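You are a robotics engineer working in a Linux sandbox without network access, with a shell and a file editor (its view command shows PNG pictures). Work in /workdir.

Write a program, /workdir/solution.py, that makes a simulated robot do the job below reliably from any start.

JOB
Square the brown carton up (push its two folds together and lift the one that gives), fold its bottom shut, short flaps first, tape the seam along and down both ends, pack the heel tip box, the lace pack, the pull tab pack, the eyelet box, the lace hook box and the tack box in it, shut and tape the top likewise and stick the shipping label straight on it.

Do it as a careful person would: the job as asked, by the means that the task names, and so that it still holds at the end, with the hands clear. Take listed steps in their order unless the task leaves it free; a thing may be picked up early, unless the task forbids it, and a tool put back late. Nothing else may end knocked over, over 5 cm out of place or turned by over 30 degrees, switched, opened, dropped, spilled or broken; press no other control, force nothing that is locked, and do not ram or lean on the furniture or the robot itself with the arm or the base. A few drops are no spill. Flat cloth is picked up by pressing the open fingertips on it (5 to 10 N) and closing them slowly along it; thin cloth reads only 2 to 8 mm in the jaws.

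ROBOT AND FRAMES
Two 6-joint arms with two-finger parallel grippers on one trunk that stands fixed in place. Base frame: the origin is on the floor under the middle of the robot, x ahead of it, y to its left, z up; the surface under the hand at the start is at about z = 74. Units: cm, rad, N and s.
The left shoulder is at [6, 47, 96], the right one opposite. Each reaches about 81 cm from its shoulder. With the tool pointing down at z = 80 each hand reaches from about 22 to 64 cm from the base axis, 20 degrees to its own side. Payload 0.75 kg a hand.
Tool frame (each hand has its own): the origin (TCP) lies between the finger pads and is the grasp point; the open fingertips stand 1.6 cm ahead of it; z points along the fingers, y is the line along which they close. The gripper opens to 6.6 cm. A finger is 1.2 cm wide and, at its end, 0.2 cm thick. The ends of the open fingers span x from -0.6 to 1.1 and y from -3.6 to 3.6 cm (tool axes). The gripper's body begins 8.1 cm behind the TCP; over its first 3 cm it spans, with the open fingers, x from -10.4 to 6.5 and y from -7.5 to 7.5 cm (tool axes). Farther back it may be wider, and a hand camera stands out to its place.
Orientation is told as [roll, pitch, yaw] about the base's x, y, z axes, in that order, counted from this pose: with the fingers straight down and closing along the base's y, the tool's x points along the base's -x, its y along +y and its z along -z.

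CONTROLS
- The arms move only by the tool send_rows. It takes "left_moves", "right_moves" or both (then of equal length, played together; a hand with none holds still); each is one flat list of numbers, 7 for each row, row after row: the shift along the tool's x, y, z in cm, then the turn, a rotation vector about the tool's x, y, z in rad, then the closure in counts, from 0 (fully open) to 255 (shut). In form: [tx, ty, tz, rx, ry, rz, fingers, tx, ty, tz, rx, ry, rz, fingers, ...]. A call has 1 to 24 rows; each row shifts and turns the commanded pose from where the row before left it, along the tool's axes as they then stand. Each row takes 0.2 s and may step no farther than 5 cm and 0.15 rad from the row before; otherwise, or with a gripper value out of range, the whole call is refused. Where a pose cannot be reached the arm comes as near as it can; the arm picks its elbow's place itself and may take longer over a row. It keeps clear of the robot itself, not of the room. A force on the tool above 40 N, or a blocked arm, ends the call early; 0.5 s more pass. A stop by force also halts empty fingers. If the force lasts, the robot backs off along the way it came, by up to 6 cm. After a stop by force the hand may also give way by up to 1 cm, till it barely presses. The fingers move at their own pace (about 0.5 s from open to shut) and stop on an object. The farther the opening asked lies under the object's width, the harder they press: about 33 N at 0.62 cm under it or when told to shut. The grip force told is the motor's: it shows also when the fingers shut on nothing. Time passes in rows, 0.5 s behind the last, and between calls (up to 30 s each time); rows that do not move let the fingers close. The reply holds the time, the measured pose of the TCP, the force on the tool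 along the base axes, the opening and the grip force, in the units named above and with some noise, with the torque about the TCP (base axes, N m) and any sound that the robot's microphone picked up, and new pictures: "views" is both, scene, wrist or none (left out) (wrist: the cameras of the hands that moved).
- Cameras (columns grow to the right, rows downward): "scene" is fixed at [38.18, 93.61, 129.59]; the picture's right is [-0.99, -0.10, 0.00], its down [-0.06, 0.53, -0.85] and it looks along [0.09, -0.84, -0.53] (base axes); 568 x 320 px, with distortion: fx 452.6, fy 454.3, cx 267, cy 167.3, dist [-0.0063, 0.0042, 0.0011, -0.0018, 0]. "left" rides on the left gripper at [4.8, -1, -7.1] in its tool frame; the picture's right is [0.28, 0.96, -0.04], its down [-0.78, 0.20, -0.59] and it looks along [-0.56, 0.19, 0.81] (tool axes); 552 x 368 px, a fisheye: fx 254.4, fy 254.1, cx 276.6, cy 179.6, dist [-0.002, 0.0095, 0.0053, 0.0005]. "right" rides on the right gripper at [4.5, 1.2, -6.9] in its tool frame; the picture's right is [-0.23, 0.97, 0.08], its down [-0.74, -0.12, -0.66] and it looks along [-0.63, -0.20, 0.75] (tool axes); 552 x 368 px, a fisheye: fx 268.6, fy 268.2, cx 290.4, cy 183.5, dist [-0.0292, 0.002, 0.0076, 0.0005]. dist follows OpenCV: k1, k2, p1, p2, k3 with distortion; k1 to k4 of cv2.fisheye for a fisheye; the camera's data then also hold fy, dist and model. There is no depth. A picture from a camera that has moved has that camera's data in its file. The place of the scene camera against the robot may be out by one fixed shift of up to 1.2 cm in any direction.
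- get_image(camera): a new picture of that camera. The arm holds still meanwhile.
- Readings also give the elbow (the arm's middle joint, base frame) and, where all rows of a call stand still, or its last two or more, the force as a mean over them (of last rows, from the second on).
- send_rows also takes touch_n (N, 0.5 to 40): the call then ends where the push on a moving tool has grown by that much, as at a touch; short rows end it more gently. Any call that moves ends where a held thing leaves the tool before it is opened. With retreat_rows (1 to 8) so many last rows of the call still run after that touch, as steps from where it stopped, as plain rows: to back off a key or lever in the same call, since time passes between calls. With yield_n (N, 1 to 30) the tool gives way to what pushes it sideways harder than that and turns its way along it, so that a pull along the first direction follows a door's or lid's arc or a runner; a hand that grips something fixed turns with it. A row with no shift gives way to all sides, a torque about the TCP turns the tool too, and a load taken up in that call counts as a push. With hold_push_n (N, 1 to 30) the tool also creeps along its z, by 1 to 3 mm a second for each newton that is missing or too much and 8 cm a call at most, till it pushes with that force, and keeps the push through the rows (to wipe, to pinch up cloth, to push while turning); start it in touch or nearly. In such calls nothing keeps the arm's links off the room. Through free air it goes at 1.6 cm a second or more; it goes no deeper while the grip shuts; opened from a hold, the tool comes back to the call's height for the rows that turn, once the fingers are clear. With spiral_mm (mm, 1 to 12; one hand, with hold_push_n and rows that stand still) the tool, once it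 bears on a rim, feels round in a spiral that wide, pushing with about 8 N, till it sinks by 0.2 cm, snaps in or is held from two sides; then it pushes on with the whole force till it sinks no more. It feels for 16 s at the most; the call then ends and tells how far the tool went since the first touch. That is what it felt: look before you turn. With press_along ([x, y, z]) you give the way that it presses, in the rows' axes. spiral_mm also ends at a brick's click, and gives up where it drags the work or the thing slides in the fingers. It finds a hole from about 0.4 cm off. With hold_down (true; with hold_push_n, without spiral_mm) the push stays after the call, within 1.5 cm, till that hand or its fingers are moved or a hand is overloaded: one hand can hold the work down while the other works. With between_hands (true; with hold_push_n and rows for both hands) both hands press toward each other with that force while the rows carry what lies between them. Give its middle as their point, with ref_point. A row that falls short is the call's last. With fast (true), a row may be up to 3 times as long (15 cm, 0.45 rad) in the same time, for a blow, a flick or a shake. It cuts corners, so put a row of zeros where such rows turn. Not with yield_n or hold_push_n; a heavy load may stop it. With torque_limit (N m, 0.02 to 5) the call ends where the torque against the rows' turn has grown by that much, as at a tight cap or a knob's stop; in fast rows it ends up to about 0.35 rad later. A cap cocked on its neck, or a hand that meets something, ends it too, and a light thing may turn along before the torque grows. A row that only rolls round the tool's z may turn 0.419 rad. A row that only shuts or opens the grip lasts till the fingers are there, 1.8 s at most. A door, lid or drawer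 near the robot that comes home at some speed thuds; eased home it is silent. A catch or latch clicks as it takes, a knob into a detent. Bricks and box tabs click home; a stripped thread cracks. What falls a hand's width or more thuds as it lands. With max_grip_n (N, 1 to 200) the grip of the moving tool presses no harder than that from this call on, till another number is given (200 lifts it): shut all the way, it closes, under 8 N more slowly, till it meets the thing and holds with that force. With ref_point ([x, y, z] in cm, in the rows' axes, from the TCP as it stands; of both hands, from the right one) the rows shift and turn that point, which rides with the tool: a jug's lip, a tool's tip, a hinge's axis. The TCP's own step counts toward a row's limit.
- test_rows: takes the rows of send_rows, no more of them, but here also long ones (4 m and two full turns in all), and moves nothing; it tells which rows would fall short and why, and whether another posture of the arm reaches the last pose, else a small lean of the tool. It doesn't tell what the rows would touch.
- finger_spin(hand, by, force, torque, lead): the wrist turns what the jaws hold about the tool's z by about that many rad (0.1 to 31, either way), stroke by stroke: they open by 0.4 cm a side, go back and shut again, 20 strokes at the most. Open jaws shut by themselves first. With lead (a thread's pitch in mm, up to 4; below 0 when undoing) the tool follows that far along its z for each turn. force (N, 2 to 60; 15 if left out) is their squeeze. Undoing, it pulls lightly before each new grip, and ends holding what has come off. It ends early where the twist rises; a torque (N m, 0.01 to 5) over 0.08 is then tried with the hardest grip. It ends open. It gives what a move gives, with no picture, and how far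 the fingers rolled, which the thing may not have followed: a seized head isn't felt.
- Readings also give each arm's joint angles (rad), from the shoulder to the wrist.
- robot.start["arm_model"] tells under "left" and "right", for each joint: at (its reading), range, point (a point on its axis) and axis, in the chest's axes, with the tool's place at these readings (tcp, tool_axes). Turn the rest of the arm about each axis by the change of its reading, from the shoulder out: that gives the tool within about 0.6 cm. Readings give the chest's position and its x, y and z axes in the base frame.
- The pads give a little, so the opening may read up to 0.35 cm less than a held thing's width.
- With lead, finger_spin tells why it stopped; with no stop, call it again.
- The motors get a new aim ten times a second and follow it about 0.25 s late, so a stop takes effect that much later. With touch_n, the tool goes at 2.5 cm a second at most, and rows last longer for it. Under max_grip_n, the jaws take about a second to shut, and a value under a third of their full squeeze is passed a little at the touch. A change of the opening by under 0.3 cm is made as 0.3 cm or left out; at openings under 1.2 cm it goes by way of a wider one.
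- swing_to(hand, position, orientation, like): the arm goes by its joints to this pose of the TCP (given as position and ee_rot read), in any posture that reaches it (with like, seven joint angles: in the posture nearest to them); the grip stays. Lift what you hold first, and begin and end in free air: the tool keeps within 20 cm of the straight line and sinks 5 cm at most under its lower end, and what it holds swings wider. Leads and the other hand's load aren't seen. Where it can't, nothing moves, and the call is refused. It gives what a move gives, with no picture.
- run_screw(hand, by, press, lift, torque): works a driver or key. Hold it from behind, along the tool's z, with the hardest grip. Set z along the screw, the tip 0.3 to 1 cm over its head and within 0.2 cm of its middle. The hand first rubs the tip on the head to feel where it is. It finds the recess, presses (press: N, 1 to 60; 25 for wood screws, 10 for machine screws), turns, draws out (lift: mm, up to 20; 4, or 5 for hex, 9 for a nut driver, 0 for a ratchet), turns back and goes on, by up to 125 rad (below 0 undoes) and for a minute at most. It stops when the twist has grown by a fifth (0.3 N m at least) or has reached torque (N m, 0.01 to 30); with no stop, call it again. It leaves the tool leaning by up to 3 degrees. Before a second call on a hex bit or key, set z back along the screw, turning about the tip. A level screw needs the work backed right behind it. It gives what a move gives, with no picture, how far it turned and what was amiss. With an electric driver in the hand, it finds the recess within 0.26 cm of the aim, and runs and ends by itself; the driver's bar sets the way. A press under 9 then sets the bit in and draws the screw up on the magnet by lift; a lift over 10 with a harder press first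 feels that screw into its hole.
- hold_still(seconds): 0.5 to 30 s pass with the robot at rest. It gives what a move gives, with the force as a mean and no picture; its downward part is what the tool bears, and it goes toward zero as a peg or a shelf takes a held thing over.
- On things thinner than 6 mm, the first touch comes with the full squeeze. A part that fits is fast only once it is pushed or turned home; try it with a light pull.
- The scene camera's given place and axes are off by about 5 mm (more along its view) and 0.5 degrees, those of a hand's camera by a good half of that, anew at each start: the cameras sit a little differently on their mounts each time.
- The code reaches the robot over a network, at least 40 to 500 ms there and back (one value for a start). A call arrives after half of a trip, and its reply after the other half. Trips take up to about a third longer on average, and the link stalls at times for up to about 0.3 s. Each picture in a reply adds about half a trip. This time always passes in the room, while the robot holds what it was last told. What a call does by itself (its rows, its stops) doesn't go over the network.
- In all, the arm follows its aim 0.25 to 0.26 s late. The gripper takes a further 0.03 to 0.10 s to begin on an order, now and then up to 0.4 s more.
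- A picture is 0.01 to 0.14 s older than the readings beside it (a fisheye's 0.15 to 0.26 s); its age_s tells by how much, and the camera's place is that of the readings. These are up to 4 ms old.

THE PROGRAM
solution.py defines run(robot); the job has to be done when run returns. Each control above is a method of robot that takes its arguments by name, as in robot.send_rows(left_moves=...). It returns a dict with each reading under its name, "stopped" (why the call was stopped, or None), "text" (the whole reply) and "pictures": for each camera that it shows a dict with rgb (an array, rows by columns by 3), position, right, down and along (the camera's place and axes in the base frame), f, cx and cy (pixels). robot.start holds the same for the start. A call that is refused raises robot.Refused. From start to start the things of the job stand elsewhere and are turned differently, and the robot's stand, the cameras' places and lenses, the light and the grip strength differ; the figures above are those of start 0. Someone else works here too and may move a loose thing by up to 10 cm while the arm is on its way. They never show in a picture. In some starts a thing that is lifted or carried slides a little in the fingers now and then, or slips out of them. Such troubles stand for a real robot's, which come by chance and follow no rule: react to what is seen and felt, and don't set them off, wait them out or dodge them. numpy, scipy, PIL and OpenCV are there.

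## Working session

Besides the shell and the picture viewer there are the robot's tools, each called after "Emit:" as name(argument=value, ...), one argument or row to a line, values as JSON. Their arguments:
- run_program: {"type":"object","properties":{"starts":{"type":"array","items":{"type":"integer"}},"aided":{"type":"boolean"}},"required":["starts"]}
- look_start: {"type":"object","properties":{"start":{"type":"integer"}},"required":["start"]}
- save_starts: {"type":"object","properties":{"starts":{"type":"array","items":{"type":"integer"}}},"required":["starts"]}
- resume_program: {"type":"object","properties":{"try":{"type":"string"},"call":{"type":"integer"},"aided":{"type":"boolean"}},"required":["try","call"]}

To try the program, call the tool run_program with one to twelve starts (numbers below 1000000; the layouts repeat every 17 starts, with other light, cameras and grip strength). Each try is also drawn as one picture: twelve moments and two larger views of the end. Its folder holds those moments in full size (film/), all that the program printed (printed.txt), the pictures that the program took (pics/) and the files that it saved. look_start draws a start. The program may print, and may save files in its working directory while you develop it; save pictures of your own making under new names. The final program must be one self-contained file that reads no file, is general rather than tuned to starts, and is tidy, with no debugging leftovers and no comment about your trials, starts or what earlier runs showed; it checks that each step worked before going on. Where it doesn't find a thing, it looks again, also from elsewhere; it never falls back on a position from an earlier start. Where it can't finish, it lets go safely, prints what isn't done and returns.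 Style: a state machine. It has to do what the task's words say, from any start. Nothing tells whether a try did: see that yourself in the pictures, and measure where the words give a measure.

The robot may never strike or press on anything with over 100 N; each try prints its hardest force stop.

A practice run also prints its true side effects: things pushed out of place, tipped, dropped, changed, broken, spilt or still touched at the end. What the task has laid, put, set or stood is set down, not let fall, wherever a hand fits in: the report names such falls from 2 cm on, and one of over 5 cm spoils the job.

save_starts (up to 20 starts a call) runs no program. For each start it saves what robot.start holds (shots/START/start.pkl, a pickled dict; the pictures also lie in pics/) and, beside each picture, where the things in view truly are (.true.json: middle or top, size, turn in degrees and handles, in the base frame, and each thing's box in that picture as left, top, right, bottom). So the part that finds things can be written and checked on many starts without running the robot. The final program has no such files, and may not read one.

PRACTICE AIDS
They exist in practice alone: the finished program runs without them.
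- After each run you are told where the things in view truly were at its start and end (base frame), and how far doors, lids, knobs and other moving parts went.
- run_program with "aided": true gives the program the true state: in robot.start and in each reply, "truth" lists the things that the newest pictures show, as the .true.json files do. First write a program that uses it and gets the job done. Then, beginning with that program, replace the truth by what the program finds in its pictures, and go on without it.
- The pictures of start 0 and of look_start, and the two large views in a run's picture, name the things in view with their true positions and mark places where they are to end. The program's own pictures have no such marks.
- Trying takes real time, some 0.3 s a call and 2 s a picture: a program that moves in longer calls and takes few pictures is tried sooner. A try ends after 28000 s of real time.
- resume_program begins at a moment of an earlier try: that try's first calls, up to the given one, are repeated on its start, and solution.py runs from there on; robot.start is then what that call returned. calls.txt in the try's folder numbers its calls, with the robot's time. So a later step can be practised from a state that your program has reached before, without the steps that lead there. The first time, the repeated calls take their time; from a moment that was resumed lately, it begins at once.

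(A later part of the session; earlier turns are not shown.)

```bash
cd /workdir && cat src/a_base.py src/b_model.py src/c_motion.py
```

```text
import itertools
import math
import re
import numpy as np
import cv2
from scipy.linalg import block_diag
from scipy.spatial.transform import Rotation

UP = np.array([0.0, 0.0, 1.0])
FINGERS_DOWN = np.diag([-1.0, 1.0, -1.0])
SIDES = ("left", "right")
rad = math.radians


def vec(*a):
    return np.array(a, float)


def unit(v):
    v = np.asarray(v, float)
    return v / (np.linalg.norm(v, axis=-1, keepdims=True) + 1e-12)


def norm(v):
    return float(np.linalg.norm(v))


def wrap(a, period=2 * math.pi):
    return (a + period / 2) % period - period / 2


def turn(v):
    return cv2.Rodrigues(np.asarray(v, float).reshape(3))[0]


def turn_of(R):
    return Rotation.from_matrix(R).as_rotvec()


def rx(a):
    c, s = math.cos(a), math.sin(a)
    return np.array([[1, 0, 0], [0, c, -s], [0, s, c]])


def ry(a):
    c, s = math.cos(a), math.sin(a)
    return np.array([[c, 0, s], [0, 1, 0], [-s, 0, c]])


def rz(a):
    c, s = math.cos(a), math.sin(a)
    return np.array([[c, -s, 0], [s, c, 0], [0, 0, 1]])


def aim(heading, dip, spin=0.0):
    """Tool axes with the fingers toward a heading, dipped below level and spun about themselves (degrees)."""
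    return rz(rad(heading)) @ ry(rad(90 + dip)) @ rz(rad(spin))


def axes(z, x=None, y=None):
    """Tool axes from the way the fingers point and a hint for x or y."""
    z = unit(z)
    if x is None:
        x = np.cross(y, z)
    x = unit(x - z * np.dot(x, z))
    return np.column_stack([x, np.cross(z, x), z])


class Pose:
    def __init__(self, p=(0, 0, 0), R=None):
        self.p = np.array(p, float)
        self.R = np.eye(3) if R is None else np.array(R, float)

    def __mul__(self, other):
        return Pose(self.p + self.R @ other.p, self.R @ other.R)

    def __call__(self, *points):
        points = points[0] if len(points) == 1 else points
        return np.asarray(points, float) @ self.R.T + self.p

    def inv(self):
        return Pose(-self.R.T @ self.p, self.R.T)

    def moved(self, shift):
        return Pose(self.p + shift, self.R)

    def ahead(self, d):
        return self.moved(self.R[:, 2] * d)

    def toward(self, other, s):
        return Pose(self.p + s * (other.p - self.p), self.R @ turn(s * turn_of(self.R.T @ other.R)))

    def __repr__(self):
        return "%s z%s x%s" % (np.round(self.p, 2), np.round(self.R[:, 2], 3), np.round(self.R[:, 0], 3))


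def yaw_of(pose):
    return math.atan2(pose.R[1, 0], pose.R[0, 0])


class Camera:
    """A picture with its lens and its place."""

    def __init__(self, data):
        self.rgb = np.ascontiguousarray(np.asarray(data["rgb"], np.uint8))
        self.h, self.w = self.rgb.shape[:2]
        u, _, vt = np.linalg.svd(np.column_stack([data["right"], data["down"], data["along"]]))
        self.pose = Pose(data["position"], u @ vt)
        self.f = vec(data["f"], data.get("fy", data["f"]))
        self.c = vec(data["cx"], data["cy"])
        self.k = np.r_[np.asarray(data.get("dist", ()), float), np.zeros(5)]
        self.fisheye = data.get("model") == "fisheye"

    def pixels_of(self, q):
        k = self.k
        if self.fisheye:
            r = np.hypot(q[..., 0], q[..., 1]) + 1e-9
            t = np.arctan2(r, q[..., 2])
            s = np.minimum(t, 1.4) ** 2
            d = t * (1 + s * (k[0] + s * (k[1] + s * (k[2] + s * k[3]))))
            return q[..., :2] * (d / r)[..., None] * self.f + self.c
        z = np.maximum(q[..., 2], 1e-3)
        x, y = q[..., 0] / z, q[..., 1] / z
        s = np.minimum(x * x + y * y, 2.0)
        g = 1 + s * (k[0] + s * (k[1] + s * k[4]))
        u = x * g + 2 * k[2] * x * y + k[3] * (s + 2 * x * x)
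        v = y * g + k[2] * (s + 2 * y * y) + 2 * k[3] * x * y
        return np.stack([u, v], -1) * self.f + self.c

    def project(self, points):
        return self.pixels_of((np.asarray(points, float) - self.pose.p) @ self.pose.R)

    def rays(self, pixels):
        m = (np.asarray(pixels, float) - self.c) / self.f
        k = self.k
        if self.fisheye:
            d = np.linalg.norm(m, axis=-1) + 1e-9
            t = d.copy()
            for _ in range(8):
                s = np.minimum(t, 1.4) ** 2
                t = d / (1 + s * (k[0] + s * (k[1] + s * (k[2] + s * k[3]))))
            q = np.concatenate([m * (np.sin(t) / d)[..., None], np.cos(t)[..., None]], -1)
        else:
            q = np.concatenate([m, np.ones_like(m[..., :1])], -1)
            for _ in range(5):
                q[..., :2] += m - (self.pixels_of(q) - self.c) / self.f
        return unit(q) @ self.pose.R.T

    def on_level(self, pixels, z):
        d = self.rays(pixels)
        return self.pose.p + d * ((z - self.pose.p[2]) / np.minimum(d[..., 2:], -1e-3))


def spins(angles, axis):
    """Turns about the y (1) or z (2) axis, one for each angle."""
    c, s = np.cos(angles), np.sin(angles)
    i, j = (axis + 1) % 3, (axis + 2) % 3
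    R = np.zeros(np.shape(angles) + (3, 3))
    R[..., axis, axis], R[..., i, i], R[..., j, j], R[..., i, j], R[..., j, i] = 1, c, c, -s, s
    return R


class Linkage:
    """Joint angles of one arm for tool poses, and the other way round."""
    UPPER, FORE, HAND, CRANK = 30.58, 30.0, 19.97, 0.196
    LOW = vec(-3.054, -1.815, 0.035, -3.054, -1.833, -3.054)
    HIGH = vec(3.054, 1.222, 3.107, 3.054, 2.199, 3.054)

    def __init__(self, side, shoulder):
        self.sign = 1.0 if side == "right" else -1.0
        self.shoulder = np.array(shoulder, float)

    def span(self, q):
        """How far the wrist is from the shoulder."""
        return (self.UPPER + self.FORE) * np.cos((q[..., 2] - self.CRANK) / 2)

    def solve(self, p, R):
        """Both postures (wrist bent one way or the other) for each of the poses."""
        w = p - self.HAND * R[..., 2] - self.shoulder
        d = np.clip(np.linalg.norm(w, axis=-1), 1, self.UPPER + self.FORE - 1e-6)
        az = np.arctan2(w[..., 1], w[..., 0])
        line = np.arctan2(np.hypot(w[..., 0], w[..., 1]), w[..., 2])
        upper = line - np.arccos((self.UPPER ** 2 + d * d - self.FORE ** 2) / (2 * self.UPPER * d))
        fore = line + np.arccos((self.FORE ** 2 + d * d - self.UPPER ** 2) / (2 * self.FORE * d))
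        m = np.swapaxes(spins(az, 2) @ spins(fore, 1), -1, -2) @ R
        bend = np.arccos(np.clip(m[..., 2, 2], -1, 1))
        roll, spin = np.arctan2(m[..., 1, 2], m[..., 0, 2]), np.arctan2(m[..., 2, 1], -m[..., 2, 0])
        s, lift = self.sign, upper - self.CRANK
        return np.array([np.stack([s * az, lift, fore - lift, s * wrap(roll + flip), way * bend, s * wrap(spin + flip)], -1)
                         for way, flip in ((1, 0), (-1, math.pi))])

    def sweep(self, q):
        """Elbow, wrist and tool axes for each of the postures."""
        s = self.sign
        a = spins(s * q[..., 0], 2)
        elbow = self.shoulder + (a @ spins(q[..., 1] + self.CRANK, 1))[..., 2] * self.UPPER
        f = a @ spins(q[..., 1] + q[..., 2], 1)
        return elbow, elbow + f[..., 2] * self.FORE, f @ spins(s * q[..., 3], 2) @ spins(q[..., 4], 1) @ spins(s * q[..., 5], 2)

    def postures(self, pose):
        return self.solve(pose.p, pose.R)

    def frames(self, q):
        elbow, wrist, R = self.sweep(q)
        return elbow, wrist, Pose(wrist + R[:, 2] * self.HAND, R)

    def nearest(self, pose, q):
        """The posture for this pose that follows on from q."""
        return min(q + wrap(self.postures(pose) - q), key=lambda c: np.abs(c - q).sum())

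    def slack(self, q):
        """How far the nearest joint is from its stop; the stretched elbow counts as one."""
        return np.minimum(np.minimum(q - self.LOW, self.HIGH - q).min(-1), (q[..., 2] - self.CRANK - 0.25) / 2)

    def weight(self, q, carried=(0, (0, 0, 0))):
        """Torque of the arm's own weight, and of a mass at a place in the hand, about each joint, N m."""
        s = self.sign
        elbow, wrist, tool = self.frames(q)
        a = rz(s * q[0])
        f = a @ ry(q[1] + q[2])
        axis = np.array([s * UP, a[:, 1], a[:, 1], s * f[:, 2], (f @ rz(s * q[3]))[:, 1], s * tool.R[:, 2]])
        pivot = np.array([self.shoulder, self.shoulder, elbow, wrist, wrist, wrist])
        torque = np.zeros(6)
        for last, mass, p in ((1, 0.8, self.shoulder + (elbow - self.shoulder) * 0.68), (2, 0.5, elbow + (wrist - elbow) * 0.35),
                              (3, 0.41, elbow + (wrist - elbow) * 0.84), (4, 0.115, tool(0, 0, -15.3)), (5, 0.59, tool(-2.4, 0, -9.5)),
                              (5, carried[0], tool(carried[1]))):
            arm = p - pivot[:last + 1]
            torque[:last + 1] += 0.0981 * mass * (axis[:last + 1, 1] * arm[:, 0] - axis[:last + 1, 0] * arm[:, 1])
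        return torque


def joints_read(reply, side):
    return np.delete(np.array(reply[side + "_joint angles"], float), 2)


class Boxes:
    """A thing made of boxes, each given as (pose, half sizes)."""
    CORNERS = np.array([[x, y, z] for x in (-1, 1) for y in (-1, 1) for z in (-1, 1)], float)

    def __init__(self, parts):
        self.parts = list(parts)
        self.p = np.array([a.p for a, _ in self.parts])
        self.R = np.array([a.R for a, _ in self.parts])
        self.half = np.array([h for _, h in self.parts], float)

    def place(self, index, local):
        return self.p[index] + np.einsum("nij,nj->ni", self.R[index], local)

    def corners(self):
        return self.p[:, None] + np.einsum("bij,bcj->bci", self.R, self.CORNERS * self.half[:, None])

    def depths(self, origin, rays):
        """How far each ray goes before it meets each box."""
        o = np.einsum("bij,bi->bj", self.R, origin - self.p)[:, None]
        d = rays @ self.R
        d[np.abs(d) < 1e-9] = 1e-9
        mid, wide = -o / d, self.half[:, None] / np.abs(d)
        near, far = (mid - wide).max(2), (mid + wide).min(2)
        return np.where((near < far) & (far > 0), near, np.inf)

    def distance(self, points):
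        """How far each point is from the nearest box (negative inside)."""
        flat = np.ascontiguousarray(points.reshape(-1, 3).T, np.float32)
        best = np.full(flat.shape[1], 99, np.float32)
        for p, R, half in zip(self.p, self.R, self.half):
            d = np.abs(np.float32(R.T) @ flat - np.float32(R.T @ p)[:, None]) - np.float32(half)[:, None]
            best = np.minimum(best, np.sqrt((np.maximum(d, 0) ** 2).sum(0)) + np.minimum(d.max(0), 0))
        return best.reshape(points.shape[:-1])

    def contour(self, cam, spacing):
        """Points of the visible contour edges: box, place in it, pixel, outward normal, depth of what lies behind."""
        eye = np.einsum("bij,bi->bj", self.R, cam.pose.p - self.p)
        rows = []
        for b, (e, h) in enumerate(zip(eye, self.half)):
            for k, i, j in ((0, 1, 2), (1, 2, 0), (2, 0, 1)):
                n = int(2 * h[k] / spacing)
                for si, sj in ((-1, -1), (-1, 1), (1, -1), (1, 1)):
                    if n and (si * e[i] > h[i]) != (sj * e[j] > h[j]):
                        row = np.zeros((n, 10))
                        row[:, i], row[:, j] = si * h[i], sj * h[j]
                        row[:, k] = ((np.arange(n) + 0.5) * 2 / n - 1) * h[k]
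                        row[:, 3 + k], row[:, 6 + i], row[:, 6 + j], row[:, 9] = 0.02, si * 0.02, sj * 0.02, b
                        rows.append(row)
        rows = np.vstack(rows)
        index, local = rows[:, 9].astype(int), rows[:, :3]
        points = self.place(index, local)
        uv = cam.project(points)
        normal = unit(cam.project(self.place(index, local + rows[:, 3:6])) - uv)[:, ::-1] * (1, -1)
        normal *= np.sign(((cam.project(self.place(index, local + rows[:, 6:9])) - uv) * normal).sum(1))[:, None]
        away = np.linalg.norm(points - cam.pose.p, axis=1)
        seen = self.depths(cam.pose.p, unit(points - cam.pose.p)).min(0) > away - 0.05
        seen &= (uv > 3).all(1) & (uv < (cam.w - 4, cam.h - 4)).all(1) & ((points - cam.pose.p) @ cam.pose.R[:, 2] > 0.3 * away)
        index, local, uv, normal = index[seen], local[seen], uv[seen], normal[seen]
        behind = self.depths(cam.pose.p, cam.rays(uv + 0.3 * normal)).min(0)
        behind = np.minimum(behind, self.depths(cam.pose.p, cam.rays(uv + 4 * normal)).min(0))
        return index, local, uv, normal, behind - away[seen]


CARD, LONG, SHORT, FLAP = 0.38, 24.0, 17.0, 8.6
RIM = (5.06, 4.68, 5.06, 4.68)
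FRONT, RIGHT, BACK, LEFT = range(4)
BOTTOM, TOP = -1, 1
INSET = (0.38, 0.36)
FLAT, SQUARE = rad(2), rad(90)


def wall_frames(pose, corner=SQUARE):
    """Frames in the middle of the front, right, back and left wall: x along it, y outward, z to the top."""
    a, b = vec(-LONG / 2, SHORT / 2, 0), vec(LONG / 2, SHORT / 2, 0)
    side = SHORT * vec(math.cos(corner), -math.sin(corner), 0)
    ring = [a, b, b + side, a + side, a]
    frames = []
    for p, q in zip(ring, ring[1:]):
        R = axes(UP, x=q - p)
        frames.append(pose * Pose((p + q) / 2 + R[:, 1] * CARD / 2, R))
    return frames


def flap_frame(wall, k, end, fold):
    """Frame on a flap's crease: x along it, y out of its outer face, z to its free edge."""
    return wall * Pose((0, 0, end * RIM[k]), (np.eye(3) if end == TOP else ry(math.pi)) @ rx(fold))


def carton_boxes(pose, corner=SQUARE, bottom=(0, 0, 0, 0), top=(0, 0, 0, 0)):
    """The four walls, the four bottom flaps and the four top flaps."""
    walls = wall_frames(pose, corner)
    wide = (LONG / 2, SHORT / 2) * 2
    parts = [(walls[k], (wide[k], CARD / 2, RIM[k])) for k in range(4)]
    for end, folds in ((BOTTOM, bottom), (TOP, top)):
        parts += [(flap_frame(walls[k], k, end, folds[k]).ahead(FLAP / 2), (wide[k] - INSET[k % 2], CARD / 2, FLAP / 2))
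                  for k in range(4)]
    return Boxes(parts)


def lying(x, y, yaw, table):
    """Pose of the carton when it lies on its front wall; yaw tells the way to its right wall."""
    return Pose((x, y, table + CARD + SHORT / 2), rz(yaw) @ rx(-math.pi / 2))


class Carton:
    """Where the carton is and how its creases stand."""

    def __init__(self, pose, corner, folds=np.zeros(8)):
        self.pose, self.corner, self.folds = pose, corner, np.array(folds, float)

    def flaps(self, end):
        return self.folds[:4] if end == BOTTOM else self.folds[4:]

    def boxes(self):
        return carton_boxes(self.pose, self.corner, self.flaps(BOTTOM), self.flaps(TOP))

    def middle(self):
        return self.pose(SHORT / 2 * math.cos(self.corner), SHORT / 2 * (1 - math.sin(self.corner)), 0)

    def at(self, x, y, yaw):
        """The same carton with its middle elsewhere; yaw tells the way to its right wall."""
        middle = self.middle()
        return Carton(Pose((x, y, middle[2]), rz(yaw - yaw_of(self.pose))) * self.pose.moved(-middle), self.corner, self.folds)

    def site(self):
        return vec(*self.middle()[:2], yaw_of(self.pose))

    def toward(self, other, s):
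        change = other.site() - self.site()
        change[2] = wrap(change[2])
        return Carton(self.pose, self.corner + s * (other.corner - self.corner), self.folds).at(*self.site() + s * change)

    def is_flat(self):
        return self.corner < rad(5)

    def stands(self):
        return abs(self.pose.R[2, 2]) > 0.7

    def upper_folds(self):
        return self.flaps(self.upper_end())

    def upper_parts(self):
        return list(range(4, 8) if self.upper_end() == BOTTOM else range(8, 12))

    def crease(self, k, fold=0.0):
        return flap_frame(wall_frames(self.pose, self.corner)[k], k, self.upper_end(), fold)

    def upper_end(self):
        return TOP if self.pose.R[2, 2] > 0.7 else BOTTOM

    def lid(self):
        """Frame on the outer face of the upper end when shut: x along the seam toward the robot, y to the right arm."""
        along = self.pose.R[:, 0] * np.sign(self.pose.R[:, 0] @ (-1, 0.4, 0))
        return Pose(self.middle() + UP * (RIM[FRONT] + CARD / 2), axes(UP, x=along))

    def short_toward(self, arm):
        """The short wall on an arm's side."""
        return RIGHT if self.pose.R[1, 0] * arm.link.sign < 0 else LEFT

    def facing(self, x, y):
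        """The wall that faces this way in the lid's frame."""
        return int(np.argmax([wall.R[:, 1] @ self.lid().R @ (x, y, 0) for wall in wall_frames(self.pose, self.corner)]))


def standing(table, end):
    """Pose of the carton with one end up: the bottom, over its open top, or the top, over its shut bottom."""
    return Pose(UP * (table + RIM[FRONT] + CARD / 2)) if end == TOP else Pose(UP * (table + RIM[FRONT] + FLAP), rx(math.pi))


BOARD, LABEL, FEEDER = vec(10.5, 12.3, 0.3), vec(5.8, 3.87, 0.02), vec(5.5, 5.0, 3.75)
LEAFLET = [(Pose(R=ry(rad(30))).ahead(15.5), (0.1, 21.2, 15.5))]
ROLLER, HUB = 1.2, 3.78
ROLL_AXLE, HANDLE = vec(-10.5, 6.05, 0), vec(-23.3, 3.3, 0)
GUN_RED = [(Pose((-22.95, 3.3, 0)), (6.42, 1.0, 1.45))]
GUN_RED += [(Pose(ROLL_AXLE + UP * 2.55, rz(a)), (HUB, 0.268 * HUB, 0.05)) for a in np.arange(6) * math.pi / 6]
GUN_BALLS = np.array([(0, 0, w, 1.25) for w in (-1.6, 0, 1.6)] + [(-1.7, 1.7, w, 1.2) for w in (-1.6, 0, 1.6)] + [(-4.6, 2.7, 0, 2.8)]
                     + [(*(ROLL_AXLE + rz(a)[:, 0] * 2.8), 2.9) for a in np.arange(6) * math.pi / 3]
                     + [(*(HANDLE + (u, 0, 0)), 1.8) for u in (-4.8, -2.4, 0, 2.4, 4.8)])


def gun_parts(pose):
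    """The tape gun. Its frame sits in the roller: x toward the nose, y to the blade's side, z along the axle."""
    parts = [(Pose(HANDLE), (6.2, 1.1, 1.7)), (Pose((-3.3, 2.6, 0), rz(-0.7)), (5.4, 1.6, 2.7))]
    parts += [(Pose(ROLL_AXLE, rz(a)), (4.9, 2.2, 2.9)) for a in np.arange(4) * math.pi / 4]
    return [(pose * p, half) for p, half in parts]


FINGER_BALLS = np.array([(0.0, 0.15, 1.25, 0.35), (0.5, 0.15, 1.25, 0.35), (0.25, 0.45, 0.3, 0.8), (-0.5, 0.75, -1.1, 0.8),
                         (0.8, 0.75, -1.1, 0.8), (-0.8, 1.1, -2.6, 1.05), (1.0, 1.1, -2.6, 1.05), (-1.4, 1.4, -4.5, 1.2),
                         (1.3, 1.4, -4.5, 1.2), (-2.2, 1.7, -6.8, 1.35), (1.2, 1.7, -6.8, 1.35)])
FINGER_ENDS = 14


def hand_balls(side, width):
    """Balls (x, y, z, radius) that fill a gripper, the fingertips first."""
    eye = 1.3 if side == "right" else -1.3
    balls = [(x, s * (y + width / 2), z, r) for x, y, z, r in FINGER_BALLS for s in (-1, 1)]
    balls += [(x, y, -9.4, 1.75) for x in (-1.1, 0.4) for y in np.linspace(-5.9, 5.9, 6)]
    return np.array(balls + [(5.2, eye, -8.4, 1.45), (3.2, eye, -8.8, 0.9), (-8.6, 0, -11.7, 3.1), (-5, 0, -12.3, 1.7),
                             (-1.3, 0, -12.3, 3.1)])


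def sample(image, pixels):
    pixels = np.asarray(pixels, np.float32)
    return cv2.remap(image, pixels[..., 0], pixels[..., 1], cv2.INTER_LINEAR, borderMode=cv2.BORDER_REPLICATE)


TIP = 1.6
OPEN, SHUT = 0, 255


def tips(point, R, x=0.0, y=0.0):
    """Tool pose that puts the fingertips, or a spot beside them, at this point."""
    return Pose(np.asarray(point, float) - R @ (x, y, TIP), R)


def gap(width):
    """Closure that gives this opening."""
    return float(np.clip(255 * (1 - width / 6.6), 0, 255))


class Setback(Exception):
    """A step did not go as it should."""


class Arm:
    """One arm: where it truly is, where it is meant to be, and what it has been told."""
    FRICTION = vec(2.7, 10.0, 4.5, 3.2, 5.0, 3.8) / 1000
    BINDING = vec(0, 1.5, 0.7, 0, 0, 0) / 1000
    SAG = vec(0, 3.25, 1.7, 13, 8, 8) / 1000
    LINK_RADII = (4.2, 4.0, 3.5, 3.5, 3.0, 3.0, 4.5, 4.5, 3.5, 3.5)

    def __init__(self, side, start):
        self.side = side
        self.link = Linkage(side, np.add(start["chest position"], start["arm_model"][side]["point"][1]))
        self.offsets = np.zeros(6)
        self.grip = OPEN
        self.carry()
        self.read(start)
        self.rebase()

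    def carry(self, balls=np.zeros((0, 4)), mass=(0, (0, 0, 0)), up=None):
        """Note what the hand holds: its shape, its mass and middle, and the side of it that has to stay up."""
        self.load, self.mass, self.load_up = balls, mass, up

    def read(self, reply):
        self.reading = joints_read(reply, self.side)
        self.force = np.array(reply[self.side + "_contact_force"], float)
        self.torque = np.array(reply[self.side + "_ft_torque"], float)
        self.width = reply[self.side + "_width"]

    @property
    def q(self):
        return self.reading + self.offsets

    @property
    def pose(self):
        return self.link.frames(self.q)[2]

    @property
    def goal(self):
        return self.link.frames(self.goal_q)[2]

    def rebase(self):
        self.goal_q = self.q
        self.drift, self.trim = np.zeros(6), np.zeros(6)
        self.told = self.order(self.q, self.drift)

    def lead(self, q, drift):
        """How far the soft joints have to be asked beyond q to come to rest there."""
        weight = self.link.weight(q, self.mass)
        return (self.FRICTION + self.BINDING * np.abs(weight)) * drift - self.SAG * weight

    def order(self, q, drift):
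        return self.link.frames(q - self.offsets + self.lead(q, drift) + self.trim)[2]

    def balls(self, q, width=None, loaded=True):
        """Middles and radii of the balls of hand, load and links, for each of the postures."""
        elbow, wrist, R = self.link.sweep(np.asarray(q))
        own = np.vstack([hand_balls(self.side, self.width if width is None else width), self.load[:None if loaded else 0], (-0.7, 0, -16, 3.8)])
        hand = wrist[..., None, :] + (own[:, :3] + (0, 0, Linkage.HAND)) @ np.swapaxes(R, -1, -2)
        links = [wrist + (elbow - wrist) * s for s in np.linspace(0, 1, 7)]
        links += [elbow + (self.link.shoulder - elbow) * s for s in (0.2, 0.4, 0.6)]
        return np.concatenate([hand, np.stack(links, -2)], -2), np.r_[own[:, 3], self.LINK_RADII]

    def leg(self, q0, target, n):
        """Joint angles of n steps to a pose (in a straight line) or to a posture."""
        if isinstance(target, Pose):
            start, steps = self.link.frames(q0)[2], [q0]
            for i in range(n):
                steps.append(self.link.nearest(start.toward(target, (i + 1) / n), steps[-1]))
            return steps[1:]
        return [q0 + (target - q0) * (i + 1) / n for i in range(n)]

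    def leg_rows(self, q0, target, pace):
        steps = [q0] + self.leg(q0, target, 8)
        poses = [self.link.frames(q)[2] for q in steps]
        length = sum(norm(b.p - a.p) for a, b in zip(poses, poses[1:]))
        angle = sum(norm(turn_of(a.R.T @ b.R)) for a, b in zip(poses, poses[1:]))
        joints = np.abs(np.diff(steps, axis=0)).sum(0).max()
        return max(1, math.ceil(max(length / pace, angle / min(0.125, 0.05 + 0.04 * pace), joints / 0.25) - 1e-3))


class Body:
    """Both arms and the calls that move them."""
    OUT_OF_REACH = "a pose is out of reach"

    def __init__(self, robot):
        self.robot = robot
        self.arms = {side: Arm(side, robot.start) for side in SIDES}
        self.left, self.right = self.arms["left"], self.arms["right"]
        self.reply, self.heard, self.halt = robot.start, "", None

    def take(self, reply):
        self.reply = reply
        for arm in self.arms.values():
            arm.read(reply)

    def move(self, ways, pace=2.0, **options):
        """Play a list of stages for each arm: a pose, a posture or None (stay), alone or paired with a closure."""
        tracks = {arm: [(arm.goal_q, arm.drift, arm.grip, arm.told)] for arm in ways}
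        for i in range(max(map(len, ways.values()))):
            stages = {}
            for arm, way in ways.items():
                q, _, grip, _ = tracks[arm][-1]
                stage = way[i] if i < len(way) else None
                target, grip = stage if isinstance(stage, tuple) else (stage, grip)
                stages[arm] = q, q if target is None else target, grip
            n = max(arm.leg_rows(q, target, pace) for arm, (q, target, _) in stages.items())
            for arm, (q0, target, grip) in stages.items():
                for q in arm.leg(q0, target, n):
                    before, drift = tracks[arm][-1][:2]
                    drift = np.clip(drift + (q - before) / 0.003, -1, 1)
                    tracks[arm].append((q, drift, grip, arm.order(q, drift)))
        return self.play(tracks, options, 2 * (pace <= 2 or any(arm.link.span(row[0]) > 54 for arm in ways for row in tracks[arm])))

    def play(self, tracks, options, again):
        """Send the tracks as rows. The joints' friction can trip the force limit, so after such a stop they may be taken up again."""
        rows = []
        for i in range(1, len(next(iter(tracks.values())))):
            steps = [track[i - 1][3].inv() * track[i][3] for track in tracks.values()]
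            n = 1 + int(max(max(norm(s.p) / 4.9, norm(turn_of(s.R)) / 0.148) for s in steps))
            rows += [{arm: track[i][:3] + (track[i - 1][3].toward(track[i][3], (j + 1) / n),) for arm, track in tracks.items()}
                     for j in range(n)]
        size = math.ceil(len(rows) / math.ceil(len(rows) / 24))
        for first in range(0, len(rows), size):
            moves = {arm.side + "_moves": [] for arm in tracks}
            for row in rows[first:first + size]:
                for arm, state in row.items():
                    step = arm.told.inv() * state[3]
                    arm.goal_q, arm.drift, arm.grip, arm.told = state
                    moves[arm.side + "_moves"] += [float(v) for v in (*step.p, *turn_of(step.R), arm.grip)]
            self.take(self.robot.send_rows(**moves, **options))
            self.heard += self.reply["text"]
            self.halt = self.reply["stopped"] or ("out of reach" in self.reply["text"] and self.OUT_OF_REACH)
            if self.halt:
                row = re.search(r"stopped in row (\d+)", self.reply["text"])
                for arm in tracks:
                    self.anchor(arm)
                if not (again and row and "force" in self.halt):
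                    return False
                rest = rows[first + max(int(row[1]) - 2, 0):]
                return self.play({arm: [(None, None, None, arm.told)] + [row[arm] for row in rest] for arm in tracks}, options, again - 1)
        return True

    def anchor(self, arm):
        """Rows are relative: tell the arm its own pose once, so that the commanded pose is known."""
        arm.rebase()
        angles = Rotation.from_matrix(arm.told.R @ FINGERS_DOWN).as_euler("xyz")
        try:
            self.take(self.robot.swing_to(hand=arm.side, position=arm.told.p.tolist(), orientation=angles.tolist(),
                                          like=self.reply[arm.side + "_joint angles"]))
        except self.robot.Refused as e:
            print("   anchor refused", e)

    def settle(self, *arms, within=0.15):
        """Correct what is left between the goal and the true pose."""
        for _ in range(3):
            off = [arm for arm in arms if norm(arm.goal.p - arm.pose.p) > within]
            if not off:
                return
            for arm in off:
                error = arm.goal_q - arm.q
                told = arm.link.nearest(arm.told, arm.reading) + arm.offsets
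                back = (error * arm.drift < 0) & (np.abs(error) > 0.002)
                arm.drift = np.where(back, np.sign(error), arm.drift)
                arm.trim = np.where(back, arm.trim, told + error * (np.abs(error) > 0.001) - arm.goal_q - arm.lead(arm.goal_q, arm.drift))
            self.move({arm: [None] for arm in off})
```

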